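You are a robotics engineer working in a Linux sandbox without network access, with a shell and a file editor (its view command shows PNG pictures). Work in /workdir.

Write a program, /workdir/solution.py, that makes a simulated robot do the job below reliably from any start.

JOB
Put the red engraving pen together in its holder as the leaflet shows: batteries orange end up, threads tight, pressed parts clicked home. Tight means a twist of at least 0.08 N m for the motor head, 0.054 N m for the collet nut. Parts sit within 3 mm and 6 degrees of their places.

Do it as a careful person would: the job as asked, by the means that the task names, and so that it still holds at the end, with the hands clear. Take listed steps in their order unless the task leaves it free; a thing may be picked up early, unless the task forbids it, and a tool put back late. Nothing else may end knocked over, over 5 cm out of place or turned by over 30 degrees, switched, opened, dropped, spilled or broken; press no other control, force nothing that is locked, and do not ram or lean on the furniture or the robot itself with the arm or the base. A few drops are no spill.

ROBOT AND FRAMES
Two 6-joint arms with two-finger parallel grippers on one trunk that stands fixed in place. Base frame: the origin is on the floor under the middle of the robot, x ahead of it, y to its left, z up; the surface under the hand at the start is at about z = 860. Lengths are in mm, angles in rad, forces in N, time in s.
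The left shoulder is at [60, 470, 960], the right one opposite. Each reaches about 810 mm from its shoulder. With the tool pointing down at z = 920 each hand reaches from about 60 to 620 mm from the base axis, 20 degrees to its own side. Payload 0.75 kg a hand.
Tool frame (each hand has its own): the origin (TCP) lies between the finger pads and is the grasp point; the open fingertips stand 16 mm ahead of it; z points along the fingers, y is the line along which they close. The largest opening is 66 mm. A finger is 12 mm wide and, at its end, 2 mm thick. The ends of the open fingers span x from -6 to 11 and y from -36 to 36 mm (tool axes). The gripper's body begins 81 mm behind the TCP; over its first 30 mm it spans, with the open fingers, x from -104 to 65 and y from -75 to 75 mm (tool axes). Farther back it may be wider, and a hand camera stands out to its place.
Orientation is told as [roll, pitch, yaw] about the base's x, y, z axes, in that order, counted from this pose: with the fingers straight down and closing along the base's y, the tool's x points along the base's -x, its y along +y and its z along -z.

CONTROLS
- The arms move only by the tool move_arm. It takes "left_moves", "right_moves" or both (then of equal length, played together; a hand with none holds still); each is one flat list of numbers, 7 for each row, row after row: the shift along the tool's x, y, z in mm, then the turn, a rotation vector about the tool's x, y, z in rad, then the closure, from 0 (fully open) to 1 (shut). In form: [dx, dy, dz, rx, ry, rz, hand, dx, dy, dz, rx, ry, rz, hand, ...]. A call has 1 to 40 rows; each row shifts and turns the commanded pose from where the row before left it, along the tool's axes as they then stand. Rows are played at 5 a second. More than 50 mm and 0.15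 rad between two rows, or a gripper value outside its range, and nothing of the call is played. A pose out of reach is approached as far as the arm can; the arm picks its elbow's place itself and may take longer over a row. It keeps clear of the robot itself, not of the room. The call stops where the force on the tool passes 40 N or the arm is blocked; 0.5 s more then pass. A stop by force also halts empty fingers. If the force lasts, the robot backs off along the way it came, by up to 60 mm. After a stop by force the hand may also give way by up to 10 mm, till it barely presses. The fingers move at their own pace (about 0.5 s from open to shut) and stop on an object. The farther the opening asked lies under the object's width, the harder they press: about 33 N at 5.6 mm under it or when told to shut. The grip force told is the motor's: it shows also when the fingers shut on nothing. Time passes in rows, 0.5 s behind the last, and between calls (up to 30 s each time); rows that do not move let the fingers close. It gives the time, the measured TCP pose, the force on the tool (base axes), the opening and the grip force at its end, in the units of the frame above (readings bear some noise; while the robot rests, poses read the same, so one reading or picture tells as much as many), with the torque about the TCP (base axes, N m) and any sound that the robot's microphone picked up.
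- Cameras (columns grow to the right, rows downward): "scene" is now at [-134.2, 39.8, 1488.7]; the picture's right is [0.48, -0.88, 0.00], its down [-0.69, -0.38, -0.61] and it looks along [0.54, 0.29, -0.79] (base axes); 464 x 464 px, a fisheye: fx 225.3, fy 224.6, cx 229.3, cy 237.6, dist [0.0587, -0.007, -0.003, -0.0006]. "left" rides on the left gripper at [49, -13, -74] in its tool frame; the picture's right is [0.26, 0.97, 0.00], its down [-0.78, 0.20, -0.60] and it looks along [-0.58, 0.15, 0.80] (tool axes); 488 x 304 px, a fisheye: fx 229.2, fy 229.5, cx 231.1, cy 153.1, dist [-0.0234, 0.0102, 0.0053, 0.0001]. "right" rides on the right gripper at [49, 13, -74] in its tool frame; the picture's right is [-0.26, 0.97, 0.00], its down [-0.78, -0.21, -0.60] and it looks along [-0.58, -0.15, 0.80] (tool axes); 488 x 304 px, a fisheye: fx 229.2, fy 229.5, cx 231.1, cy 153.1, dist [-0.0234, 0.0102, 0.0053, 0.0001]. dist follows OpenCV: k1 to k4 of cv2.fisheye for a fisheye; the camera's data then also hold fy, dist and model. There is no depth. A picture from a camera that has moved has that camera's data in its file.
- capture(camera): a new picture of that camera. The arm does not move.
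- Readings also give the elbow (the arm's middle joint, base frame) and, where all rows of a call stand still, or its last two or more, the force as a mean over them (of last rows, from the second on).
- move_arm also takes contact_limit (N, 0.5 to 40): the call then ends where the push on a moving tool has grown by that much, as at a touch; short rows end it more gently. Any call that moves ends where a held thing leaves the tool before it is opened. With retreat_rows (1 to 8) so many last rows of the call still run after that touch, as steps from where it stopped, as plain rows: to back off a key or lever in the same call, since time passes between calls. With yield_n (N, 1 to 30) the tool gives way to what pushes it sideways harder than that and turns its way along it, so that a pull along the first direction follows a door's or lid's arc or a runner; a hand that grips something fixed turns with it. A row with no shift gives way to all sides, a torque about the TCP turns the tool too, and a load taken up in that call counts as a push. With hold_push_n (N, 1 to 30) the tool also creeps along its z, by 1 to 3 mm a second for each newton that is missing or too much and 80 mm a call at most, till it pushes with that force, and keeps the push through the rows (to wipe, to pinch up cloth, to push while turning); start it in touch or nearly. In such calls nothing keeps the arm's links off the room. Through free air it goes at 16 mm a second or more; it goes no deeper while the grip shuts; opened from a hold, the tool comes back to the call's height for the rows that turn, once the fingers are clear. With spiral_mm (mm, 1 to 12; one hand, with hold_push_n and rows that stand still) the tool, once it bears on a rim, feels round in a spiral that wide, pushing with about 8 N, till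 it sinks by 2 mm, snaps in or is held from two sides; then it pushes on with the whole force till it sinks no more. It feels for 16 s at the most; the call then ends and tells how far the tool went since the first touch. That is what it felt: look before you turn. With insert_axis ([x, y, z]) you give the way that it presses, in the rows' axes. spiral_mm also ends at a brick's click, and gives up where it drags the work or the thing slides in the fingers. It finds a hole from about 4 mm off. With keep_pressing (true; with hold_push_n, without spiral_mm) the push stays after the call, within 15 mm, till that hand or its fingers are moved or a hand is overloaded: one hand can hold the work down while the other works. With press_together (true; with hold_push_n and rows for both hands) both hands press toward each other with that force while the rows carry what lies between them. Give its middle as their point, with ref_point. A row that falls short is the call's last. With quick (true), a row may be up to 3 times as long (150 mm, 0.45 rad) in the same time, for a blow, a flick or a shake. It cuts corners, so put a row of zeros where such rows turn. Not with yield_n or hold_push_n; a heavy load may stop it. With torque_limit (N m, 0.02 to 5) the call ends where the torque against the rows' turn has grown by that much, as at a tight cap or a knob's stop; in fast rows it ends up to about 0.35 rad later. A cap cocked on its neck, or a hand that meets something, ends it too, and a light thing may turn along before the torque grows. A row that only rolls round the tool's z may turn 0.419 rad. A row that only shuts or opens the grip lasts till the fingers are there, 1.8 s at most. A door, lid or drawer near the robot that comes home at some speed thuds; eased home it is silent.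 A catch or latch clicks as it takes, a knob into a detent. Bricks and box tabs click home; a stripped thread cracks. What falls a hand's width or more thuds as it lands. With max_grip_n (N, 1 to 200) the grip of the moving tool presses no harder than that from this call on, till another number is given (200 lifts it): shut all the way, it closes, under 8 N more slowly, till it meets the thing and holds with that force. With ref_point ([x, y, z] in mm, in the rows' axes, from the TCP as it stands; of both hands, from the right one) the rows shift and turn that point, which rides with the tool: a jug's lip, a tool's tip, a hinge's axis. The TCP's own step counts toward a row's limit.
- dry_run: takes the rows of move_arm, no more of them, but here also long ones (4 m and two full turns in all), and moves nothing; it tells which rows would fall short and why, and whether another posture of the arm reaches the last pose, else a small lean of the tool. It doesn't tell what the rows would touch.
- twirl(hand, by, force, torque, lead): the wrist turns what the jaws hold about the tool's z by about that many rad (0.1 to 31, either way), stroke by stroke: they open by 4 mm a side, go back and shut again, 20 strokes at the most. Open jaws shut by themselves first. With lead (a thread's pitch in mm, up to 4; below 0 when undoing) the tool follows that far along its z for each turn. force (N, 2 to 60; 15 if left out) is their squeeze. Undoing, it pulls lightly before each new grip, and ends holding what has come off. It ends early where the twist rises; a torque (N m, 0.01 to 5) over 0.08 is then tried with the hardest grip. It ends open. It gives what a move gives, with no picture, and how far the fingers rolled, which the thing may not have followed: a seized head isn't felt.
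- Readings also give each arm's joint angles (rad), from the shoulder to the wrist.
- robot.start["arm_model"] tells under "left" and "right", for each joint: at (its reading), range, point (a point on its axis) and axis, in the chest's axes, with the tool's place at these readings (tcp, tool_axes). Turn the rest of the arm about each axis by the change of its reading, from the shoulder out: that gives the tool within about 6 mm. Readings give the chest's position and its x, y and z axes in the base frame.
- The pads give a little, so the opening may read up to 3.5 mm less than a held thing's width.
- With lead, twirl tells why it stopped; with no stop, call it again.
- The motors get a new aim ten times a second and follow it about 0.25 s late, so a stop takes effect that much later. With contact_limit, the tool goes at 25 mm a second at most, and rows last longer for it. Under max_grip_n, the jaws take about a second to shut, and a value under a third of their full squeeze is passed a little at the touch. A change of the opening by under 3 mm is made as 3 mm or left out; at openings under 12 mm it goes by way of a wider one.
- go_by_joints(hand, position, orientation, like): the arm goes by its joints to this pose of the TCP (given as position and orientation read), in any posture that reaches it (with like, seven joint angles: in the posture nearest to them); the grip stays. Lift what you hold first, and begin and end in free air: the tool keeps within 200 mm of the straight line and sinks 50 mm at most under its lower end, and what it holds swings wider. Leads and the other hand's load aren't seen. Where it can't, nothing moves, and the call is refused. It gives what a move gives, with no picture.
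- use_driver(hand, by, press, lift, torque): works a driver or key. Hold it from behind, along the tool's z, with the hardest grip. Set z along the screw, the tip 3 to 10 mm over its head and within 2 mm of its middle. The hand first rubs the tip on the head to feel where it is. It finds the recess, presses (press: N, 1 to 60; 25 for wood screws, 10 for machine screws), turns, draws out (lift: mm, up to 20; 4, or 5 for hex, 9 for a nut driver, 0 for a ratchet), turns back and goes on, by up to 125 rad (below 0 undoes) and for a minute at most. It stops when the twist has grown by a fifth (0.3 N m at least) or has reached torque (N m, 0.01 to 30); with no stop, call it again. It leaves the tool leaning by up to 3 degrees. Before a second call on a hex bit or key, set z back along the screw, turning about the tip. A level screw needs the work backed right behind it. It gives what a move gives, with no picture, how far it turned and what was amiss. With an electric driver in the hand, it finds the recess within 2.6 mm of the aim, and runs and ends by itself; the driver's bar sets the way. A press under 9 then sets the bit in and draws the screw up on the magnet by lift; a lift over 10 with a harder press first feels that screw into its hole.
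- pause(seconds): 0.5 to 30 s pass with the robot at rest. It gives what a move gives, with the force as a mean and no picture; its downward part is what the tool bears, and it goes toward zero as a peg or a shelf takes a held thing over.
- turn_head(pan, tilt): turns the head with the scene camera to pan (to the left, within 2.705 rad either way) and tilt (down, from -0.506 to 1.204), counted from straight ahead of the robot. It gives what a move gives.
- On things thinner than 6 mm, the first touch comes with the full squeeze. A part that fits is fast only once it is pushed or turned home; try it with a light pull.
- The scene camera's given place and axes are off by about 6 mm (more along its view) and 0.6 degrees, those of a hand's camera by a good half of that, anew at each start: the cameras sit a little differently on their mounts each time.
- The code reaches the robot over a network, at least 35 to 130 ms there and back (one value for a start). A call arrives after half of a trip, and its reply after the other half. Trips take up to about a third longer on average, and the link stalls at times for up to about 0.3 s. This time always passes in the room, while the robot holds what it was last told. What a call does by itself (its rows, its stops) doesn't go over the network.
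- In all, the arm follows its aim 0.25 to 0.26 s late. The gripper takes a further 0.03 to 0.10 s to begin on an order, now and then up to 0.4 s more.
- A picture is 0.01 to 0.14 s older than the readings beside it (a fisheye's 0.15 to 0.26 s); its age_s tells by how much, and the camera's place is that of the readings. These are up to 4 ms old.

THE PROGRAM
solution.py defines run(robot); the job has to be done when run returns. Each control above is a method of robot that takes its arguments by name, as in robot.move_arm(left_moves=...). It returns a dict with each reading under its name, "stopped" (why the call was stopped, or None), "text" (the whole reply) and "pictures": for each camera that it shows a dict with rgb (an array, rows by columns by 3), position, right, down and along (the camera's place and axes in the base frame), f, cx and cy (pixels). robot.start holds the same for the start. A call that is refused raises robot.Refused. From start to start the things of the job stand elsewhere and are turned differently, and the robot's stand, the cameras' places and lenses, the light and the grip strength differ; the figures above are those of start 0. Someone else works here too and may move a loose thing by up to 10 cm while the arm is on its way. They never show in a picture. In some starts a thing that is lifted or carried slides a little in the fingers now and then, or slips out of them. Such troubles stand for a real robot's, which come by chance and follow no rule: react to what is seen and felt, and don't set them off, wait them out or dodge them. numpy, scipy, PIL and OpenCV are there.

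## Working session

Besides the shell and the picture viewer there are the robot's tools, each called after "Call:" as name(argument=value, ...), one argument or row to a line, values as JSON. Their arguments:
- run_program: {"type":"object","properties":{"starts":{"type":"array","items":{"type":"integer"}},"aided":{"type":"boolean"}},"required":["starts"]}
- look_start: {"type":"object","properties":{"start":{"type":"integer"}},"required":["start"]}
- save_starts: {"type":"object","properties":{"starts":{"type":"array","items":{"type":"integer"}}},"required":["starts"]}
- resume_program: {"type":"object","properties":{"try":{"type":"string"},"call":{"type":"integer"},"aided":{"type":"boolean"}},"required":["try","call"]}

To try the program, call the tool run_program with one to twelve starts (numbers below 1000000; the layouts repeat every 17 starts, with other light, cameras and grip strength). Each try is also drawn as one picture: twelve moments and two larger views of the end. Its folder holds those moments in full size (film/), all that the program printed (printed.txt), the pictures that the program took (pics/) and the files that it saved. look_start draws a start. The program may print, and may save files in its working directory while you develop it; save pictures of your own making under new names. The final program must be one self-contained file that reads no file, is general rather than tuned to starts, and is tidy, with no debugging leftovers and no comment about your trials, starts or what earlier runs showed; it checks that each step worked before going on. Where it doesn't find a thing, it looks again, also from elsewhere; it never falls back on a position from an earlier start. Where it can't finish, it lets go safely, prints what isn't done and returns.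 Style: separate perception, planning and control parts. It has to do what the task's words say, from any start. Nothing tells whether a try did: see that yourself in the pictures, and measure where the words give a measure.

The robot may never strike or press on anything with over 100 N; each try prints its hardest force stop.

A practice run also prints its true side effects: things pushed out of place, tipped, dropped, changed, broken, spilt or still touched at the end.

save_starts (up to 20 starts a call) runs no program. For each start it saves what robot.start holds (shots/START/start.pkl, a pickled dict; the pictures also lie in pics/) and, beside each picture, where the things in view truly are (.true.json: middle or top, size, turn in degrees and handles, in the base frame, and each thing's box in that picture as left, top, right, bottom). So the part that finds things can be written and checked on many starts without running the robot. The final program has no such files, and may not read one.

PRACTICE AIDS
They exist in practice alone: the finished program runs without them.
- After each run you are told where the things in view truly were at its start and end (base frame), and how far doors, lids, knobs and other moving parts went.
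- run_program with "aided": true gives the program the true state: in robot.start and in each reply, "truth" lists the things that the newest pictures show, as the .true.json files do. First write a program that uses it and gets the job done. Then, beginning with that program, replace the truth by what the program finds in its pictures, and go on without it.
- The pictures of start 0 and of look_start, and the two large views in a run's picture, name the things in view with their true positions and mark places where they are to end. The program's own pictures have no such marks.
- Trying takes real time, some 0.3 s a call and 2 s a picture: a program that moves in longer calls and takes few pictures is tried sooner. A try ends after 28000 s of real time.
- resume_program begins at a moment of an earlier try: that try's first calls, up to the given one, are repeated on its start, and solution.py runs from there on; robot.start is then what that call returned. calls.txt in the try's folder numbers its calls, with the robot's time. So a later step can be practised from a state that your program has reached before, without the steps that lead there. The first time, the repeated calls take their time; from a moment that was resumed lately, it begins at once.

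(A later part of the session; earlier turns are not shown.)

```bash
cd /workdir; cat runs/003_start0/printed.txt | cut -c1-150
```

```text
right t=1.6 cmd [ 200. -220. 1150.] err [0.1 1.8 0.1] rot [ 0.06 -0.17 -0.06] F [3.1 4.7 2.8] w 66.0 None
left t=2.8 cmd [ 340.   130.  1085.6] err [-2.   0.9 -0.3] rot [ 0.23  0.11 -0.11] F [-4.6  5.3 -3.8] w 66.0 None
left t=4.0 cmd [ 340.  130. 1020.] err [ 0.7 -1.6 -1.1] rot [ 0.52  0.4  -0.  ] F [ 4.  -5.   1.8] w 66.0 None
left t=5.3 cmd [ 400.  170. 1020.] err [-1.5 -0.4  0.9] rot [ 0.11  0.17 -0.  ] F [-6.3  5.3 -2.9] w 66.0 None
left t=6.1 cmd [ 400.  170. 1010.] err [ 0.  -1.4  5.3] rot [-0.23 -0.17 -0.11] F [ 1.1 -0.4  2.6] w 66.0 None
left t=7.8 cmd [ 380.   40. 1010.] err [0.6 0.2 0.6] rot [ 0.29  0.11 -0.4 ] F [-6.1  9.5 -3.7] w 66.0 None
left t=8.6 cmd [ 380.   40. 1000.] err [ 1.4 -0.5 -4.7] rot [ 0.8   0.51 -0.4 ] F [ 6.  -9.2  1.9] w 66.0 None
left t=9.5 cmd [ 380.   40. 1000.] err [ 1.2 -0.3 -5.4] rot [ 0.92  0.51 -0.41] F [ 6.3 -9.6  4. ] w 66.0 None
left t=10.4 cmd [380.  40. 960.] err [  1.5  -0.2 -11.1] rot [ 1.38  0.91 -0.3 ] F [  9.1 -12.6   0.8] w 66.0 None
left t=11.5 cmd [ 380.   40. 1000.] err [ 0.8  0.2 -3.1] rot [ 0.69  0.4  -0.4 ] F [-4.6  5.3 -3. ] w 66.0 None
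left t=12.9 cmd [ 310.  120. 1000.] err [ 1.9 -0.6 -4.7] rot [ 0.8  0.4 -0. ] F [ 5.2 -7.6  0.9] w 66.0 None
left t=14.1 cmd [310. 120. 930.] err [ 1.4 -0.3  5.5] rot [-0.29 -0.4  -0.  ] F [ 0.6 -0.6  2.6] w 66.0 None
left t=15.4 cmd [ 310.  120. 1000.] err [ 0.3  0.3 -9.5] rot [ 1.09  0.63 -0.01] F [ 0.8 -0.7 -4.3] w 66.0 None
left t=17.2 cmd [ 330.  -50. 1000.] err [-2.2 32.3  1.8] rot [-0.23 -0.4  -0.12] F [-2.3  4.8 -0.5] w 66.0 None
left t=18.1 cmd [330. -50. 970.] err [ -1.8  32.4 -13.4] rot [ 1.43  0.52 -0.01] F [  7.8 -15.6   2.1] w 66.0 None
left t=19.0 cmd [ 330.  -50. 1000.] err [-2.  32.2  1.5] rot [-0.06 -0.4  -0.  ] F [-2.4  4.7 -0.3] w 66.0 None
left t=19.8 cmd [ 400.  -50. 1000.] err [-72.4  32.4   0.4] rot [ 0.11 -0.29  0.  ] F [-1.7  3.8  0. ] w 66.0 None
left t=20.6 cmd [400. -50. 975.] err [-72.7  33.  -14.5] rot [1.6  0.57 0.11] F [  8.8 -15.    1.6] w 66.0 None
left t=21.7 cmd [ 400.  -50. 1000.] err [-72.6  32.8   1.6] rot [-0.17 -0.4  -0.  ] F [ 1.  -0.3  1.5] w 66.0 None
left t=22.5 cmd [ 400. -110. 1000.] err [-73.4  91.2  -0.9] rot [ 0.   -0.29  0.  ] F [-2.8  3.6 -0.6] w 66.0 None
left t=23.8 cmd [ 400. -110.  930.] err [-74.1  91.8 -15. ] rot [ 1.38  0.52 -0.01] F [  7.7 -14.2   0.7] w 66.0 None
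left t=25.1 cmd [ 400. -110. 1000.] err [-73.9  90.1   1. ] rot [-0.34 -0.52 -0.12] F [-1.3  4.2  0. ] w 66.0 None
left t=26.5 cmd [ 290.  -90. 1000.] err [-77.4  86.8 -10.7] rot [ 1.2   0.11 -0.29] F [  3.9 -10.7   1.9] w 66.0 None
left t=27.7 cmd [290. -90. 930.] err [-76.1  89.9  -0.4] rot [-0.   -0.4  -0.11] F [ 0.9 -2.2  1.7] w 66.0 None
left t=29.0 cmd [ 290.  -90. 1000.] err [-77.1  90.8 -18.5] rot [ 1.6   0.17 -0.12] F [ 1.2 -1.7 -3.7] w 66.0 None
left t=30.5 cmd [ 250.    0. 1020.] err [-75.7  88.7  -8.2] rot [0.65 0.   0.12] F [ 0.1 -7.7  1. ] w 66.0 None
left t=31.9 cmd [ 230.    0. 1000.] err [-76.3  88.2  -0.9] rot [-0.93 -0.1  -0.02] F [ 0.  -0.3  1.2] w 66.0 None
left t=33.3 cmd [230. -90. 935.] err [-76.8  93.   -2.8] rot [ 0.   -0.49  0.11] F [0.4 7.3 0.4] w 66.0 None
left t=34.4 cmd [250. -52. 950.] err [-76.2  88.9 -11.3] rot [ 0.76 -0.5   0.09] F [-0.7 -8.6 -1.6] w 66.0 None
left t=35.9 cmd [240.  40. 930.] err [-74.1  88.8  -6.9] rot [ 0.36 -0.61  0.37] F [-1.6 -6.  -1. ] w 66.0 None
left t=37.0 cmd [240.  95. 915.] err [-74.5  89.6  -4.1] rot [ 0.08 -0.66  0.37] F [-1.4 -5.9 -1. ] w 66.0 None
left t=38.0 cmd [240. 152. 915.] err [-73.3  88.   -3.5] rot [-0.2  -0.78  0.08] F [ 0.4 -4.2 -1.5] w 66.0 None
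left t=39.4 cmd [290. 189. 945.] err [-74.6  88.6  -2.3] rot [-0.48 -0.5   0.2 ] F [-0.9 -4.5  0.6] w 66.0 None
left t=40.6 cmd [335. 134. 985.] err [-76.2  93.   -3.5] rot [-0.2  -0.49  0.03] F [-1.1  5.4  0.4] w 66.0 None
left t=42.7 cmd [ 300.  134. 1050.] err [-77.4  92.4  -3.1] rot [-0.12 -0.69 -0.12] F [-2.6  3.4 -2.9] w 66.0 None
left t=44.1 cmd [ 355.   40. 1050.] err [-75.8  91.1  -2.3] rot [ 0.  -0.4  0. ] F [-3.4  5.6 -2.5] w 66.0 None
left t=44.9 cmd [ 355.7   40.  1050. ] err [-76.3  90.1  -1.8] rot [-0.11 -0.52 -0.  ] F [-2.2  4.4 -3. ] w 66.0 None
left t=45.7 cmd [ 356.4   40.  1050. ] err [-76.9  90.   -1.8] rot [-0.11 -0.52 -0.  ] F [-2.5  3.3 -1.3] w 66.0 None
left t=46.5 cmd [ 357.1   40.  1050. ] err [-77.6  90.   -1.8] rot [-0.11 -0.52 -0.06] F [-3.1  3.1 -1.6] w 66.0 None
left t=47.3 cmd [ 357.8   40.  1050. ] err [-77.4  90.6  -1.8] rot [-0.11 -0.52 -0.06] F [-2.2  4.1 -1.3] w 66.0 None
left t=48.1 cmd [ 358.5   40.  1050. ] err [-77.6  90.9  -1.7] rot [-0.11 -0.52 -0.06] F [-4.1  3.3 -1.6] w 66.0 None
left t=48.9 cmd [ 359.2   40.  1050. ] err [-77.5  90.8  -2.6] rot [-0.   -0.4  -0.06] F [-4.   5.  -2.4] w 66.0 None
left t=49.7 cmd [ 359.9   40.  1050. ] err [-78.1  90.7  -2.5] rot [-0.   -0.4  -0.06] F [-3.2  5.5 -3.2] w 66.0 None
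left t=50.5 cmd [ 360.6   40.  1050. ] err [-78.   90.6  -2.7] rot [-0.   -0.4  -0.06] F [-4.3  5.6 -3.5] w 66.0 None
left t=51.3 cmd [ 359.9   40.  1050. ] err [-77.2  90.5  -2.7] rot [-0.   -0.4  -0.06] F [-2.6  3.2 -1.8] w 66.0 None
left t=52.1 cmd [ 359.2   40.  1050. ] err [-76.5  90.5  -2.6] rot [-0.   -0.4  -0.06] F [-2.7  3.7 -1.7] w 66.0 None
left t=52.9 cmd [ 358.5   40.  1050. ] err [-75.8  90.4  -2.6] rot [-0.   -0.4  -0.06] F [-0.3  1.  -0.5] w 66.0 None
left t=53.7 cmd [ 357.8   40.  1050. ] err [-75.1  90.4  -2.6] rot [-0.   -0.4  -0.06] F [-0.4  0.2 -0.4] w 66.0 None
left t=54.5 cmd [ 357.1   40.  1050. ] err [-74.4  90.4  -2.7] rot [-0.   -0.4  -0.06] F [ 2.  -1.   1.1] w 66.0 None
left t=55.3 cmd [ 356.4   40.  1050. ] err [-74.1  90.2  -2.7] rot [-0.   -0.4  -0.06] F [ 1.8 -1.9  1.7] w 66.0 None
left t=56.1 cmd [ 355.7   40.  1050. ] err [-73.9  89.7  -2.7] rot [ 0.  -0.4  0. ] F [ 1.3 -2.   2.3] w 66.0 None
left t=56.9 cmd [ 355.   40. 1050.] err [-73.6  89.5  -2.8] rot [ 0.  -0.4  0. ] F [ 1.6 -3.   1.9] w 66.0 None
left t=57.7 cmd [ 354.3   40.  1050. ] err [-74.4  89.5  -4.1] rot [ 0.23 -0.29  0.  ] F [ 3.1 -4.4  2.4] w 66.0 None
left t=58.5 cmd [ 353.6   40.  1050. ] err [-73.7  89.5  -4.2] rot [ 0.23 -0.29  0.  ] F [ 2.7 -3.9  1.9] w 66.0 None
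left t=59.3 cmd [ 352.9   40.  1050. ] err [-73.7  89.9  -5.4] rot [ 0.34 -0.17  0.  ] F [ 3.8 -5.   3. ] w 66.0 None
left t=60.1 cmd [ 352.2   40.  1050. ] err [-74.4  89.5  -6.5] rot [ 0.4  -0.11  0.  ] F [ 3.8 -6.   4. ] w 66.0 None
left t=60.9 cmd [ 352.9   40.  1050. ] err [-75.1  89.5  -6.5] rot [ 0.4  -0.11  0.  ] F [ 1.7 -3.2 -0.2] w 66.0 None
left t=61.6 cmd [ 353.6   40.  1050. ] err [-75.9  89.5  -6.4] rot [ 0.4  -0.11  0.  ] F [ 1.3 -1.9 -0.5] w 66.0 None
left t=62.4 cmd [ 354.3   40.  1050. ] err [-76.6  89.6  -6.3] rot [ 0.4  -0.11  0.  ] F [ 2.2 -3.2 -0.5] w 66.0 None
left t=63.2 cmd [ 355.   40. 1050.] err [-77.3  89.6  -6.2] rot [ 0.4  -0.11 -0.11] F [-0.2  1.3 -1.9] w 66.0 None
left t=64.0 cmd [ 355.    40.7 1050. ] err [-77.2  88.8  -6.1] rot [ 0.4  -0.11  0.  ] F [-0.2  1.1 -2. ] w 66.0 None
left t=64.8 cmd [ 355.    41.4 1050. ] err [-76.6  88.7  -6.1] rot [ 0.4  -0.11 -0.11] F [ 0.4 -1.2 -1. ] w 66.0 None
left t=65.6 cmd [ 355.    42.1 1050. ] err [-76.6  88.1  -6. ] rot [ 0.4  -0.11 -0.11] F [ 2.1 -4.9  1.1] w 66.0 None
left t=66.4 cmd [ 355.    42.8 1050. ] err [-76.7  87.5  -6. ] rot [ 0.4  -0.11 -0.11] F [ 2.7 -5.6  0. ] w 66.0 None
left t=67.2 cmd [ 355.    43.5 1050. ] err [-75.9  88.   -6.8] rot [ 0.52 -0.12 -0.11] F [ 3.9 -7.2  1.9] w 66.0 None
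left t=68.0 cmd [ 355.    44.2 1050. ] err [-76.   87.4  -6.8] rot [ 0.52 -0.12 -0.11] F [ 4.4 -5.8  2.5] w 66.0 None
left t=68.8 cmd [ 355.    44.9 1050. ] err [-75.8  87.9  -7.8] rot [ 0.69  0.11 -0.12] F [ 4.6 -7.6  1.8] w 66.0 None
left t=69.6 cmd [ 355.    45.6 1050. ] err [-76.2  87.9  -7.7] rot [ 0.69  0.11 -0.12] F [ 4.3 -6.6  2.3] w 66.0 None
left t=70.4 cmd [ 355.    44.9 1050. ] err [-76.3  88.7  -7.6] rot [ 0.69  0.11 -0.12] F [ 2.7 -4.6  0.9] w 66.0 None
left t=71.2 cmd [ 355.    44.2 1050. ] err [-76.3  89.4  -7.6] rot [ 0.57 -0.   -0.11] F [ 0.6 -2.5 -0.3] w 66.0 None
left t=72.0 cmd [ 355.    43.5 1050. ] err [-76.2  90.1  -7.4] rot [ 0.57 -0.   -0.11] F [-0.4 -1.1 -0.7] w 66.0 None
left t=72.8 cmd [ 355.    42.8 1050. ] err [-76.2  90.8  -7.3] rot [ 0.57 -0.   -0.11] F [-1.2  1.9 -2.4] w 66.0 None
left t=73.6 cmd [ 355.    42.1 1050. ] err [-76.1  91.4  -7.3] rot [ 0.57 -0.   -0.11] F [-2.2  1.  -2. ] w 66.0 None
left t=74.4 cmd [ 355.    41.4 1050. ] err [-75.9  91.8  -6.8] rot [ 0.52 -0.   -0.06] F [-2.5  3.2 -3.5] w 66.0 None
left t=75.2 cmd [ 355.    40.7 1050. ] err [-76.1  92.4  -6.6] rot [ 0.52 -0.11 -0.06] F [-1.6  3.6 -2.2] w 66.0 None
left t=76.0 cmd [ 355.   40. 1050.] err [-76.1  93.   -6.4] rot [ 0.4  -0.11 -0.06] F [-1.4  3.8 -3. ] w 66.0 None
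left t=76.8 cmd [ 355.    39.3 1050. ] err [-76.   92.3  -4.8] rot [ 0.23 -0.29  0.  ] F [-2.7  5.  -3.4] w 66.0 None
left t=77.6 cmd [ 355.    38.6 1050. ] err [-75.4  92.7  -3.9] rot [ 0.   -0.29  0.  ] F [-2.   4.  -3.5] w 66.0 None
left t=78.4 cmd [ 355.    37.9 1050. ] err [-76.   92.4  -3.2] rot [-0.06 -0.4  -0.  ] F [-3.8  5.2 -2. ] w 66.0 None
left t=79.2 cmd [ 355.    37.2 1050. ] err [-75.8  92.6  -3.2] rot [-0.06 -0.4  -0.  ] F [-3.   5.8 -2.7] w 66.0 None
left t=80.0 cmd [ 355.    37.9 1050. ] err [-75.8  91.8  -2.9] rot [-0.06 -0.4  -0.  ] F [-3.7  5.9 -2.3] w 66.0 None
left t=80.8 cmd [ 355.    38.6 1050. ] err [-75.8  91.   -2.8] rot [-0.06 -0.4  -0.  ] F [ 0.2  1.4 -0.7] w 66.0 None
left t=81.6 cmd [ 355.    39.3 1050. ] err [-75.8  90.3  -2.8] rot [-0.06 -0.4  -0.  ] F [-0.7  1.3 -0.2] w 66.0 None
left t=82.4 cmd [ 355.   40. 1050.] err [-75.8  89.6  -2.8] rot [-0.06 -0.4  -0.  ] F [ 1.1 -1.4  0.7] w 66.0 None
left t=83.2 cmd [ 355.    40.  1050.7] err [-75.9  89.7  -3.5] rot [-0.06 -0.4  -0.  ] F [-0.2  0.8 -0.7] w 66.0 None
left t=84.0 cmd [ 355.    40.  1051.4] err [-76.2  90.2  -4.2] rot [ 0.11 -0.29  0.  ] F [-0.6  1.4 -1.2] w 66.0 None
left t=84.7 cmd [ 355.    40.  1052.1] err [-76.2  90.2  -4.8] rot [ 0.11 -0.29  0.  ] F [-1.   0.4 -1.5] w 66.0 None
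left t=85.5 cmd [ 355.    40.  1052.8] err [-76.1  90.6  -5.8] rot [ 0.17 -0.17  0.  ] F [-1.3  0.7 -1.8] w 66.0 None
left t=86.3 cmd [ 355.    40.  1053.5] err [-76.1  90.6  -6.4] rot [ 0.17 -0.17  0.  ] F [-0.4 -0.4 -1.5] w 66.0 None
left t=87.2 cmd [ 355.    40.  1054.2] err [-76.6  91.   -6.3] rot [ 0.29 -0.23  0.  ] F [-1.8  3.5 -3.8] w 66.0 None
left t=88.0 cmd [ 355.    40.  1054.9] err [-76.7  91.1  -6.8] rot [ 0.29 -0.11  0.  ] F [-2.1  2.3 -3.2] w 66.0 None
left t=88.8 cmd [ 355.    40.  1055.6] err [-77.   91.3  -6.8] rot [ 0.4  -0.11  0.  ] F [-2.1  3.2 -3.5] w 66.0 None
left t=89.6 cmd [ 355.    40.  1054.9] err [-77.   91.3  -5.9] rot [ 0.4  -0.11  0.  ] F [-1.5  2.9 -3. ] w 66.0 None
left t=90.4 cmd [ 355.    40.  1054.2] err [-77.   91.2  -5.1] rot [ 0.29 -0.11  0.  ] F [-1.5  2.3 -1.7] w 66.0 None
left t=91.2 cmd [ 355.    40.  1053.5] err [-76.9  91.1  -4.3] rot [ 0.29 -0.11  0.  ] F [-1.2  2.3 -0.2] w 66.0 None
left t=92.0 cmd [ 355.    40.  1052.8] err [-76.3  90.7  -3.3] rot [ 0.17 -0.23  0.  ] F [-0.1 -0.1 -0.6] w 66.0 None
left t=92.8 cmd [ 355.    40.  1052.1] err [-76.   90.3  -2.6] rot [ 0.11 -0.29  0.  ] F [-0.5  0.8  0.5] w 66.0 None
left t=93.6 cmd [ 355.    40.  1051.4] err [-76.   89.9  -2.1] rot [-0.11 -0.4  -0.  ] F [ 0.4 -2.   1.5] w 66.0 None
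left t=94.4 cmd [ 355.    40.  1050.7] err [-76.   89.9  -1.5] rot [-0.11 -0.4  -0.  ] F [ 2.1 -2.8  3.2] w 66.0 None
left t=95.2 cmd [ 355.   40. 1050.] err [-75.8  89.7  -1.8] rot [-0.11 -0.4  -0.  ] F [ 2.4 -3.1  2.2] w 66.0 None
left t=96.0 cmd [ 355.    40.  1049.3] err [-75.7  89.9  -2.3] rot [-0.11 -0.4  -0.  ] F [ 1.3 -3.   3.2] w 66.0 None
left t=96.8 cmd [ 355.    40.  1048.6] err [-75.7  89.9  -1.7] rot [-0.11 -0.4  -0.  ] F [ 3.  -3.   2.6] w 66.0 None
left t=97.6 cmd [ 355.    40.  1047.9] err [-75.9  89.9  -2.1] rot [-0.11 -0.4  -0.  ] F [ 2.3 -3.6  2.2] w 66.0 None
left t=98.4 cmd [ 355.    40.  1047.2] err [-75.9  90.   -1.9] rot [-0.   -0.4  -0.11] F [ 0.9 -3.6  3. ] w 66.0 None
left t=99.2 cmd [ 355.    40.  1047.9] err [-75.8  89.9  -2.9] rot [-0.   -0.4  -0.11] F [ 1.8 -4.   2.9] w 66.0 None
left t=100.0 cmd [ 355.    40.  1048.6] err [-75.8  89.9  -3.6] rot [-0.   -0.4  -0.11] F [-1.1  1.7 -1.5] w 66.0 None
left t=100.8 cmd [ 355.    40.  1049.3] err [-75.8  90.   -4.3] rot [-0.   -0.4  -0.11] F [ 1.5 -1.4  0.8] w 66.0 None
left t=101.6 cmd [ 355.   40. 1050.] err [-76.1  90.4  -5. ] rot [ 0.11 -0.29 -0.11] F [-2.5  2.7 -1.6] w 66.0 None
```

```bash
cd /workdir; cat > tools/mont.py <<'E'
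import cv2,numpy as np,glob,sys
# mont.py out cols scale files...
out,cols,sc=sys.argv[1],int(sys.argv[2]),float(sys.argv[3])
ims=[]
for f in sys.argv[4:]:
    im=cv2.imread(f)
    if 'scene' not in f and im.shape[:2]==(304,488): im=im[::-1,::-1]
    im=cv2.resize(im,None,fx=sc,fy=sc,interpolation=cv2.INTER_CUBIC)
    cv2.putText(im,f.split('/')[-1][:-4],(3,14),0,0.5,(0,255,0),1); ims.append(im)
h=max(i.shape[0] for i in ims); w=max(i.shape[1] for i in ims)
ims=[cv2.copyMakeBorder(i,0,h-i.shape[0],0,w-i.shape[1],0) for i in ims]
while len(ims)%cols: ims.append(np.zeros_like(ims[0]))
cv2.imwrite(out,np.vstack([np.hstack(ims[i:i+cols]) for i in range(0,len(ims),cols)]))
E
python3 tools/mont.py tmp/a.png 4 1 $(ls runs/003_start0/pics/*left.png | tail -n +2)
```

```text
(no output)
```

View /workdir/tmp/a.png

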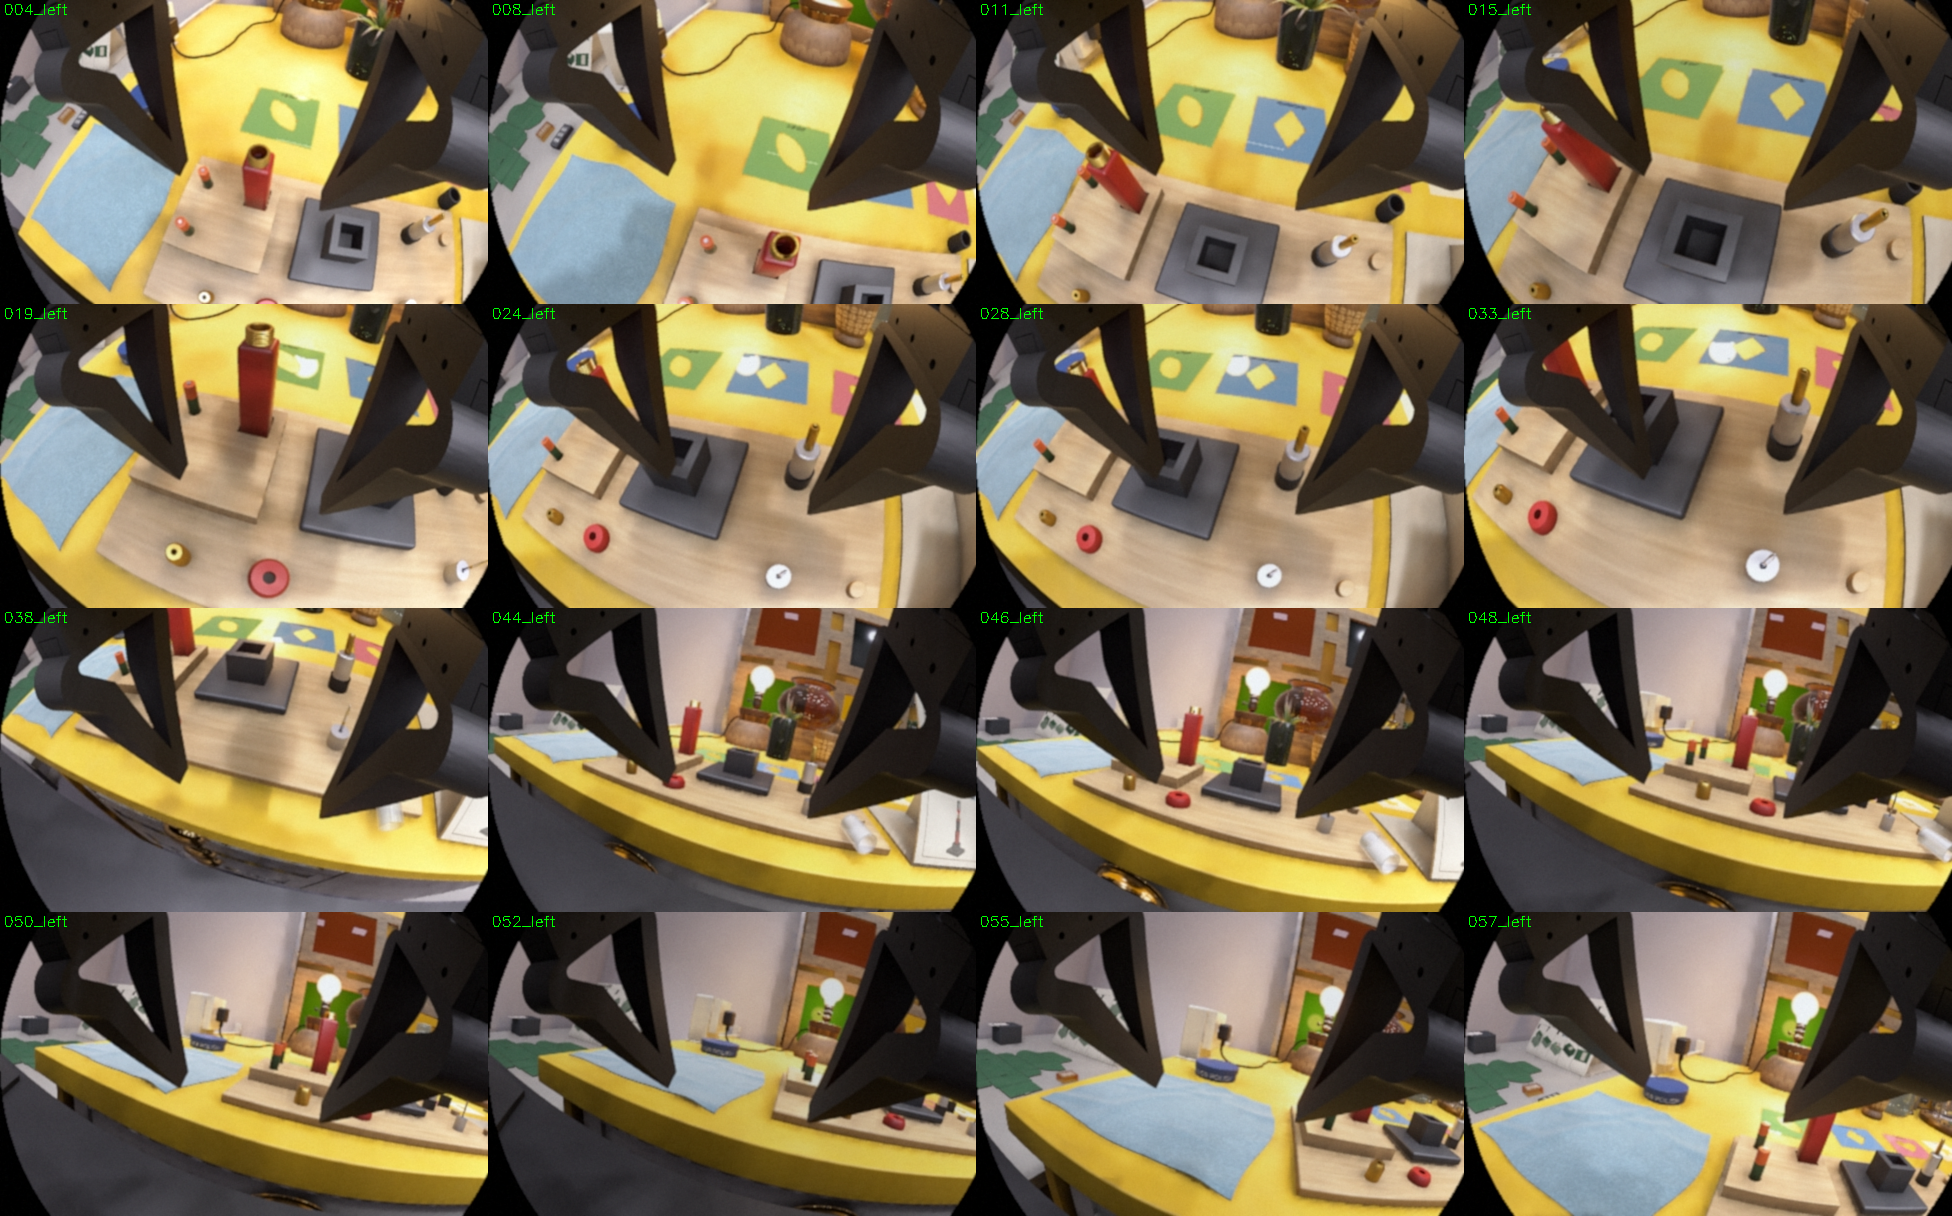

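```bash
cd /workdir; cat > dev/kin.py <<'E'
import numpy as np
from scipy.spatial.transform import Rotation as Rot
R0=np.diag([-1.,1.,-1.])
def rpy2R(o): return Rot.from_euler('xyz',o).as_matrix()@R0
def R2rpy(R): return Rot.from_matrix(R@R0).as_euler('xyz')
def rv(v): return cv2.Rodrigues(np.asarray(v,float))[0]
def lg(R): return Rot.from_matrix(R).as_rotvec()
import cv2
def Rx(a): c,s=np.cos(a),np.sin(a); return np.array([[1,0,0],[0,c,-s],[0,s,c]])
def Ry(a): c,s=np.cos(a),np.sin(a); return np.array([[c,0,s],[0,1,0],[-s,0,c]])
def Rz(a): c,s=np.cos(a),np.sin(a); return np.array([[c,-s,0],[s,c,0],[0,0,1]])
def ori(az,tilt): return Rz(np.radians(az))@Ry(-np.radians(tilt))@R0
FL=np.array([[0,0,1.],[0,1,0],[-1,0,0]])
class Kin:
    # joints in a side-free convention: waist, shoulder, elbow, roll, pitch, turn
    def __init__(s,side):
        s.m=1 if side=='right' else -1
        s.S=np.array([60,-470*s.m,960.]); s.L1=305.85; s.a=0.1960; s.L2=300.; s.L3=199.7
    def read(s,j): return np.array([j[0]*s.m,j[1],j[3],j[4]*s.m,j[5],j[6]*s.m])
    def fk(s,q):
        A=Rz(q[0]); e=s.S+A@Ry(q[1]+s.a)@[0,0,s.L1]
        B=A@Ry(q[1]+q[2]-np.pi/2); w=e+B[:,0]*s.L2
        R=B@Rx(q[3])@Ry(q[4])@Rx(q[5])@FL
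        return w+R[:,2]*s.L3,R
    def ik(s,p,R):
        w=p-R[:,2]*s.L3-s.S; r=np.hypot(w[0],w[1]); d=np.hypot(r,w[2])
        if d>s.L1+s.L2: return None
        q0=np.arctan2(w[1],w[0])
        g=np.arccos((s.L1**2+d*d-s.L2**2)/(2*s.L1*d)); h=np.arccos((s.L2**2+d*d-s.L1**2)/(2*s.L2*d))
        t=np.arctan2(r,w[2]); q1=t-g-s.a; q2=t+h-q1
        M=(Rz(q0)@Ry(q1+q2-np.pi/2)).T@R@FL.T
        return np.array([q0,q1,q2,np.arctan2(M[1,0],-M[2,0]),np.arccos(np.clip(M[0,0],-1,1)),np.arctan2(M[0,1],M[0,2])])
E
python3 - <<'E'
import sys; sys.path.insert(0,'dev')
from kin import *
import pickle
np.set_printoptions(precision=4,suppress=True,linewidth=160)
for s in range(17):
    d=pickle.load(open(f'shots/{s}/start.pkl','rb'))
    o=f'{s:2d}'
    for side in ['left','right']:
        k=Kin(side); m=d['arm_model'][side]; q=k.read(m['at']); p,R=k.fk(q)
        im=d['pictures'][side]['rgb']; g=cv2.cvtColor(im,cv2.COLOR_RGB2GRAY).astype('f4')
        gx=np.hypot(cv2.Sobel(g,5,1,0),cv2.Sobel(g,5,0,1)); g2=cv2.GaussianBlur(g,(0,0),2); g2=np.hypot(cv2.Sobel(g2,5,1,0),cv2.Sobel(g2,5,0,1))
        c=d['pictures'][side]; Rt=rpy2R(d[side+'_orientation'])
        o+=f"| {np.round(p-m['tcp']-[0,0,960],1)} {np.abs(R-np.array(m['tool_axes']).T).max():.4f} {np.abs(k.ik(p,R)-q).max():.0e} sharp {np.percentile(gx,99)/np.percentile(g2,99):.2f} mean {g.mean():.0f} f {c['f']} {c['cx']} cam {np.round(Rt.T@(c['position']-d[side+'_position']),1)}"
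    print(o)
E
```

```text
 0| [-0.1  0.   0. ] 0.0009 9e-16 sharp 1.83 mean 125 f 229.2 231.1 cam [ 47.8 -12.2 -74.3]| [-0.1  0.   0.1] 0.0008 1e-15 sharp 2.62 mean 134 f 229.2 231.1 cam [ 47.8  12.5 -74.6]
 1| [-0.  -0.   0.1] 0.0008 2e-16 sharp 2.08 mean 112 f 229.2 231.1 cam [ 49.4 -12.7 -74.1]| [-0.1 -0.1 -0. ] 0.0009 7e-16 sharp 2.38 mean 117 f 229.2 231.1 cam [ 48.5  13.1 -74.5]
 2| [-0.1  0.   0.1] 0.0008 1e-15 sharp 2.39 mean 123 f 229.2 231.1 cam [ 48.5 -13.7 -74.1]| [-0.   0.1 -0. ] 0.0008 5e-16 sharp 1.99 mean 114 f 229.2 231.1 cam [ 49.5  12.4 -74.3]
 3| [-0.1  0.1  0. ] 0.0008 4e-16 sharp 1.68 mean 117 f 229.2 231.1 cam [ 47.9 -13.1 -74.1]| [-0.   0.   0.1] 0.0007 1e-15 sharp 1.97 mean 103 f 229.2 231.1 cam [ 48.8  12.2 -74.6]
 4| [-0. -0.  0.] 0.0008 6e-16 sharp 1.88 mean 116 f 229.2 231.1 cam [ 49.  -12.1 -74.2]| [-0.1  0.   0.1] 0.0008 2e-16 sharp 2.26 mean 107 f 229.2 231.1 cam [ 48.   13.6 -74.8]
 5| [-0.1  0.   0.1] 0.0008 2e-15 sharp 1.83 mean 123 f 229.2 231.1 cam [ 48.5 -13.4 -74.6]| [-0.1  0.   0. ] 0.0009 1e-15 sharp 2.30 mean 125 f 229.2 231.1 cam [ 49.2  12.3 -74.5]
 6| [-0.1 -0.   0. ] 0.0008 2e-16 sharp 2.24 mean 138 f 229.2 231.1 cam [ 48.4 -12.3 -74.4]| [-0.1  0.  -0. ] 0.0009 2e-16 sharp 2.11 mean 134 f 229.2 231.1 cam [ 47.6  13.1 -74.4]
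 7| [-0. -0. -0.] 0.0009 2e-15 sharp 2.31 mean 126 f 229.2 231.1 cam [ 49.1 -12.2 -74. ]| [-0.1  0.   0. ] 0.0009 4e-16 sharp 1.93 mean 129 f 229.2 231.1 cam [ 48.4  13.6 -74.7]
 8| [-0.1  0.   0.1] 0.0008 7e-16 sharp 2.25 mean 107 f 229.2 231.1 cam [ 47.9 -12.9 -74.3]| [-0.1  0.   0.1] 0.0010 4e-16 sharp 2.66 mean 110 f 229.2 231.1 cam [ 48.3  12.  -74.4]
 9| [-0.1 -0.1  0.1] 0.0009 2e-15 sharp 2.12 mean 107 f 229.2 231.1 cam [ 47.5 -13.2 -74.1]| [-0.1  0.1  0. ] 0.0009 2e-16 sharp 1.83 mean 115 f 229.2 231.1 cam [ 48.8  11.6 -74.7]
10| [-0.1 -0.1  0.1] 0.0008 9e-16 sharp 2.15 mean 108 f 229.2 231.1 cam [ 48.2 -13.5 -74.2]| [-0. -0.  0.] 0.0008 2e-16 sharp 2.18 mean 121 f 229.2 231.1 cam [ 48.9  12.4 -74.4]
11| [-0.1  0.   0.1] 0.0009 4e-16 sharp 2.37 mean 97 f 229.2 231.1 cam [ 48.  -12.4 -74.2]| [-0.1 -0.   0.1] 0.0009 3e-16 sharp 2.15 mean 120 f 229.2 231.1 cam [ 47.6  12.4 -74.7]
12| [-0.1  0.   0.1] 0.0009 4e-16 sharp 1.88 mean 131 f 229.2 231.1 cam [ 47.4 -12.6 -74.5]| [-0.1  0.   0. ] 0.0009 9e-16 sharp 1.94 mean 133 f 229.2 231.1 cam [ 48.   12.3 -74.6]
13| [-0.1 -0.   0.1] 0.0008 9e-16 sharp 2.35 mean 137 f 229.2 231.1 cam [ 49.3 -13.3 -74.1]| [-0.   0.   0.1] 0.0008 7e-16 sharp 2.68 mean 135 f 229.2 231.1 cam [ 49.1  13.5 -74.7]
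14| [-0.1 -0.   0. ] 0.0008 9e-16 sharp 2.29 mean 91 f 229.2 231.1 cam [ 47.7 -12.9 -74.2]| [-0.1  0.   0.1] 0.0009 3e-16 sharp 2.44 mean 139 f 229.2 231.1 cam [ 48.6  12.  -74.5]
15| [-0.1  0.   0. ] 0.0009 9e-16 sharp 2.04 mean 95 f 229.2 231.1 cam [ 47.3 -13.  -74.2]| [-0.1  0.1  0. ] 0.0010 7e-16 sharp 2.00 mean 105 f 229.2 231.1 cam [ 48.3  12.  -74.7]
16| [-0.1  0.   0. ] 0.0009 1e-15 sharp 2.07 mean 125 f 229.2 231.1 cam [ 48.2 -12.1 -74.3]| [-0.1  0.  -0. ] 0.0009 2e-15 sharp 2.12 mean 125 f 229.2 231.1 cam [ 47.5  12.9 -74.5]
```

```bash
cd /workdir; cat > dev/base.py <<'E'
import pickle, time, traceback
np.set_printoptions(precision=2,suppress=True,linewidth=200)
LOG=[]
class Rec:
    def __init__(s,r): s.r=r; s.start=r.start; s.Refused=r.Refused; LOG.append(('start',{},r.start,{})); s.note={}
    def __getattr__(s,n):
        f=getattr(s.r,n)
        def g(**kw):
            d=f(**kw); LOG.append((n,kw,d,dict(s.note))); return d
        return g
def run(robot):
    try: main(Rec(robot))
    except Exception: traceback.print_exc()
    finally: pickle.dump(LOG,open('log.pkl','wb'))
class Arm:
    def __init__(s,robot,side):
        s.r=robot; s.side=side; s.k=Kin(side); s.take(robot.start); s.cp=s.p.copy(); s.cR=s.R.copy(); s.g=0.
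    def take(s,d):
        s.d=d; s.p=np.array(d[s.side+'_position']); s.R=rpy2R(d[s.side+'_orientation'])
        s.f=np.array(d[s.side+'_contact_force']); s.w=d[s.side+'_grip_width']
    def rows(s,p,R,step=30.,ang=0.12,n=None):
        p=np.array(p,float); assert s.k.ik(p,R) is not None,('reach',p)
        w=lg(s.cR.T@R)
        n=n or max(1,int(np.ceil(max(np.linalg.norm(p-s.cp)/step,np.linalg.norm(w)/ang))))
        out=[]; Rc=s.cR.copy(); dp=(p-s.cp)/n
        for i in range(n):
            out+=list(Rc.T@dp)+list(w/n)+[s.g]; Rc=Rc@rv(w/n)
        s.cp=p.copy(); s.cR=R.copy(); s.r.note[s.side]=(s.cp,s.cR)
        return [float(x) for x in out]
    def go(s,p,R=None,g=None,step=30.,ang=0.12,n=None,hold=0,say=False,**kw):
        if R is None: R=s.cR
        if g is not None: s.g=g
        rows=s.rows(p,R,step,ang,n)+[0,0,0,0,0,0,s.g]*hold
        d=s.r.move_arm(**{s.side+'_moves':rows},**kw); s.take(d)
        if say or d['stopped']: print(s.side,'t=%.1f'%d['clock'],'cmd',np.round(s.cp,1),'err',np.round(s.p-s.cp,1),'rot',np.round(np.degrees(lg(s.R@s.cR.T)),2),'F',s.f,'w',s.w,d['stopped'])
        return d
E
cat > dev/e3.py <<'E'
def main(robot):
    L=Arm(robot,'left'); Rr=Arm(robot,'right')
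    Rr.go([300,-200,1120]); 
    Rr.go([330,-150,1060],ori(50,45),say=True); L.go([330,60,1060],ori(-55,45),say=True)
    print(robot.dry_run(right_moves=[0,0,10,0,0,0,0])['text'])
    print(robot.dry_run(right_moves=[0,0,500,0,0,0,0])['text'])
    q={a:a.k.ik(a.cp,a.cR) for a in (L,Rr)}
    def jm(dq,n=1,hold=0,pic=False):
        kw={}
        for a in (L,Rr):
            q[a]=q[a]+dq; kw[a.side+'_moves']=a.rows(*a.k.fk(q[a]),n=n)+[0,0,0,0,0,0,0]*hold
        d=robot.move_arm(**kw)
        if pic:
            robot.capture(camera='right')
    for i,s in enumerate([1]*14+[-1]*28+[1]*14): jm(np.ones(6)*0.0015*s*np.array([1,1,-1,1,1,1]),pic=i%2)
    for n in (1,4,10):
        for s in (1,-1,-1,1): jm(np.ones(6)*0.04*s*np.array([1,1,-1,1,1,1]),n=n,pic=True); robot.pause(seconds=1)
    for s in (1,-1,-1,1): jm(np.ones(6)*0.012*s*np.array([1,1,-1,1,1,1]),n=1); robot.pause(seconds=1)
    B=np.array([335,-60,0.])
    def view(a,pt,az,tilt,back=35):
        R=ori(az,tilt); p=B+pt-R[:,2]*back
        a.go([p[0],p[1],max(p[2],1020)],R); a.go(p+[0,0,12]); 
        for i in range(2): a.go(a.cp+0.6*(p-a.p))
        robot.capture(camera=a.side); a.go([p[0],p[1],1020],say=True)
    L.go([250,250,1080],ori(-50,30))
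    for pt,az,tilt in [((20,0,915),50,30),((20,0,915),20,45),((20,0,915),80,15),((45,-92,915),40,45),((45,-92,935),70,20),((-40,-92,895),30,45),((-40,-92,900),60,15),((-60,55,880),10,40),((-60,55,880),40,10),((121,-141,890),30,40),((121,-141,890),70,20),((-14,-173,890),20,40),((-14,-173,890),50,10),((-20,-80,1000),50,10)]:
        view(Rr,np.array(pt),az,tilt)
    Rr.go([200,-200,1100],ori(50,20))
    for pt,az,tilt in [((48,94,955),-50,45),((48,94,965),-70,20),((48,94,940),-20,40),((48,149,915),-60,45),((-7,149,905),-50,45),((-64,112,885),-40,45),((-64,112,890),-60,15),((-60,55,885),-20,40),((-20,60,1000),-60,20)]:
        view(L,np.array(pt),az,tilt)
    for g in (0.2,0.4,0.6,0.7,0.8,0.9,1,0.5):
        L.go(L.cp,g=g,hold=3); Rr.go(Rr.cp,g=g,hold=3); print(g,L.w,Rr.w)
        robot.capture(camera='left'); robot.capture(camera='right')
E
cat dev/kin.py dev/base.py dev/e3.py > solution.py
```

```text
(no output)
```

Call:
run_program(
  starts=[13],
)

```text
start 13: the program ran to its end; ended at 260 s after 305 calls; force stops 0; side effects: none; picture: runs/004_start13/film.png
truly, at the start (base frame, mm): battery barrel middle [383.0, 34.0, 917.0], turned -90.0 degrees; battery middle [383.0, 89.0, 891.0], turned -90.0 degrees; battery middle [328.0, 89.0, 891.0], turned -90.0 degrees; rubber grip sleeve middle [456.0, -201.0, 872.0], turned 97.0 degrees; motor head middle [380.0, -152.0, 902.0], turned -90.0 degrees; nose ring middle [275.0, -5.0, 873.0], turned -90.0 degrees; yellow-banded burr middle [295.0, -152.0, 893.0], turned -90.0 degrees; collet nut middle [271.0, 52.0, 877.0], turned -90.0 degrees; clear guard cap middle [321.0, -233.0, 878.0], turned -53.0 degrees; pen parts board middle [335.0, -60.0, 872.0], turned -90.0 degrees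; assembly holder middle [355.0, -60.0, 890.0], turned -90.0 degrees; engraving pen leaflet middle [322.0, -509.0, 993.0], turned -90.0 degrees; polishing cloth middle [335.0, 246.0, 861.0], its own corners [[236.0, 353.0, 861.0], [225.0, 159.0, 861.0], [422.0, 146.0, 862.0], [433.0, 340.0, 862.0]], 100% lying open; heart stencil middle [530.0, -235.0, 860.0], turned -94.0 degrees; star stencil middle [535.0, -370.0, 860.0], turned -87.0 degrees; leaf stencil middle [530.0, 35.0, 860.0], turned -92.0 degrees
truly, at the end (base frame, mm): battery barrel middle [383.0, 34.0, 917.0], turned -90.0 degrees; battery middle [383.0, 89.0, 891.0], turned -90.0 degrees; battery middle [328.0, 89.0, 891.0], turned -90.0 degrees; rubber grip sleeve middle [456.0, -201.0, 872.0], turned 97.0 degrees; motor head middle [380.0, -152.0, 902.0], turned -90.0 degrees; nose ring middle [275.0, -5.0, 873.0], turned -90.0 degrees; collet nut middle [271.0, 52.0, 877.0], turned -90.0 degrees; clear guard cap middle [321.0, -233.0, 878.0], turned -53.0 degrees; assembly holder middle [355.0, -60.0, 890.0], turned -90.0 degrees; pen parts board middle [335.0, -60.0, 872.0], turned -90.0 degrees; leaf stencil middle [530.0, 35.0, 860.0], turned -92.0 degrees; polishing cloth middle [335.0, 246.0, 861.0], its own corners [[236.0, 353.0, 861.0], [225.0, 159.0, 861.0], [422.0, 146.0, 862.0], [433.0, 340.0, 862.0]], 100% lying open; diamond stencil middle [535.0, -100.0, 860.0], turned -88.0 degrees; top left drawer unit drawer middle [453.0, 35.0, 744.0], slid to 0.0 (shut 0.0, open 475.0); silver polish tin lid middle [505.0, 250.0, 879.0], turned -90.0 degrees; silver polish tin middle [505.0, 250.0, 870.0], turned -90.0 degrees
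truly, parts that move: top left drawer unit drawer slides from 0 (shut) to 475 (open) mm: 0 at the start, 0 to 0 on the way, 0 at the end
[-1.25  0.78  0.13] F [ 0.6  2.4 -3.9] w 66.1 None
right t=124.1 cmd [ 361.  -167.9 1020. ] err [-2.3 -1.  -8.5] rot [-1.    0.61  0.03] F [ 1.   0.8 -3.1] w 66.1 None
right t=129.4 cmd [ 375.9 -163.2 1020. ] err [ -1.3   0.1 -11.5] rot [-0.51  1.11  0.21] F [ 0.8  1.5 -3.2] w 66.1 None
right t=135.4 cmd [ 273.6 -164.4 1020. ] err [-1.6 -1.8 -7.1] rot [-0.94  0.07  0.23] F [ 1.4  0.1 -3. ] w 66.1 None
right t=141.3 cmd [ 290.5 -159.8 1020. ] err [-1.8 -0.9 -9. ] rot [-0.83  0.61  0.13] F [ 1.   1.1 -4.7] w 66.1 None
right t=147.9 cmd [ 252.8   -8.9 1020. ] err [  0.3   0.  -13.5] rot [-1.39  0.04  0.15] F [-0.8  1.7 -3.6] w 66.1 None
right t=154.1 cmd [ 270.3   -8.9 1020. ] err [  0.2   0.8 -13.8] rot [-1.6   0.5  -0.33] F [-0.2  1.6 -2.2] w 66.1 None
right t=160.8 cmd [ 436.5 -212.2 1020. ] err [ -2.9  -0.4 -10.7] rot [-0.57  1.27 -0.21] F [ 0.   1.2 -3.8] w 66.1 None
right t=166.8 cmd [ 451.9 -212.2 1020. ] err [ -1.8   0.3 -13.7] rot [-0.16  1.56 -0.11] F [ 0.8  0.2 -2.6] w 66.1 None
right t=173.2 cmd [ 299.9 -240.7 1020. ] err [-1.6 -0.9 -7.2] rot [-0.74  0.47 -0.04] F [ 1.4  1.3 -5.1] w 66.1 None
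right t=179.2 cmd [ 317.1 -237.7 1020. ] err [-2.7 -0.3 -8. ] rot [-0.48  0.99  0.04] F [ 0.8  0.3 -3.2] w 66.1 None
right t=183.7 cmd [ 311.1 -144.7 1020. ] err [0.5 0.1 3.4] rot [ 0.33  0.09 -0.27] F [-0.1  0.5  3. ] w 66.1 None
left t=190.7 cmd [ 367.1   53.  1020. ] err [ -0.8   1.6 -12. ] rot [1.07 0.63 0.18] F [ 0.5 -0.8 -4. ] w 66.1 None
left t=195.3 cmd [ 378.9   45.2 1020. ] err [-1.4  0.7 -4. ] rot [ 0.2   0.3  -0.15] F [-3.6  4.1 -2.9] w 66.1 None
left t=200.9 cmd [ 361.9   41.7 1020. ] err [ -0.4   0.5 -12.4] rot [1.03 0.36 0.01] F [ 0.9 -0.1 -4.7] w 66.1 None
left t=206.5 cmd [ 370.6  110.4 1020. ] err [-1.1  1.4 -9.4] rot [0.33 0.95 0.05] F [ 0.4 -0.1 -4.1] w 66.1 None
left t=211.9 cmd [ 312.1  108.  1020. ] err [-1.2  1.6 -7.4] rot [ 0.62  0.46 -0.15] F [ 0.7 -0.6 -3.7] w 66.1 None
left t=217.5 cmd [ 252.    67.9 1020. ] err [-1.1  1.3 -8.6] rot [ 0.84 -0.08 -0.28] F [ 0.2 -2.2 -3.8] w 66.1 None
left t=223.3 cmd [ 266.5   59.8 1020. ] err [ -0.2   1.1 -10.5] rot [ 1.08  0.17 -0.  ] F [ 0.1 -0.8 -3.4] w 66.1 None
left t=229.6 cmd [ 253.9    2.7 1020. ] err [  0.1   0.9 -11.5] rot [ 1.38  0.04 -0.25] F [ 1.1 -2.  -3.1] w 66.1 None
left t=234.7 cmd [ 309.    10.4 1020. ] err [0.6 0.5 3.5] rot [-0.26 -0.34 -0.04] F [ 1.7 -2.1  3. ] w 66.1 None
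0.2 52.8 52.8
0.4 39.9 39.9
0.6 25.9 25.9
0.7 19.9 19.9
0.8 12.9 12.9
0.9 5.9 5.9
1 0.0 0.0
0.5 32.9 32.9
```

```bash
cd /workdir; ls runs/004_start13; head -12 runs/004_start13/printed.txt | cut -c1-400
```

```text
calls.txt
film
film.png
log.pkl
pics
printed.txt
solution.py
right t=3.7 cmd [ 330. -150. 1060.] err [ 0.3  1.7 -3.6] rot [-0.73  0.24  0.02] F [3.5 5.5 1.2] w 66.1 None
left t=6.6 cmd [ 330.   60. 1060.] err [ 1.  -0.4 -5. ] rot [0.68 0.47 0.17] F [ 3.8 -5.9  1.8] w 66.1 None
every row is in reach
right hand would fall short: row 1 (row 1: joint 2 at its end (1 is at the shoulder); short by 70.0 mm and 0.0 rad; no clear posture reaches the last pose from here)
right t=106.4 cmd [ 343.8  -73.4 1020. ] err [  0.2  -0.8 -11.6] rot [-1.3   0.64 -0.46] F [ 0.5  1.6 -2.8] w 66.1 None
right t=111.9 cmd [ 331.7  -68.5 1020. ] err [ -0.5  -0.7 -11.3] rot [-1.36  0.37 -0.04] F [-0.1  1.  -3.7] w 66.1 None
right t=118.1 cmd [ 353.4  -68.9 1020. ] err [ -1.1   0.4 -13.5] rot [-1.25  0.78  0.13] F [ 0.6  2.4 -3.9] w 66.1 None
right t=124.1 cmd [ 361.  -167.9 1020. ] err [-2.3 -1.  -8.5] rot [-1.    0.61  0.03] F [ 1.   0.8 -3.1] w 66.1 None
right t=129.4 cmd [ 375.9 -163.2 1020. ] err [ -1.3   0.1 -11.5] rot [-0.51  1.11  0.21] F [ 0.8  1.5 -3.2] w 66.1 None
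right t=135.4 cmd [ 273.6 -164.4 1020. ] err [-1.6 -1.8 -7.1] rot [-0.94  0.07  0.23] F [ 1.4  0.1 -3. ] w 66.1 None
right t=141.3 cmd [ 290.5 -159.8 1020. ] err [-1.8 -0.9 -9. ] rot [-0.83  0.61  0.13] F [ 1.   1.1 -4.7] w 66.1 None
right t=147.9 cmd [ 252.8   -8.9 1020. ] err [  0.3   0.  -13.5] rot [-1.39  0.04  0.15] F [-0.8  1.7 -3.6] w 66.1 None
```

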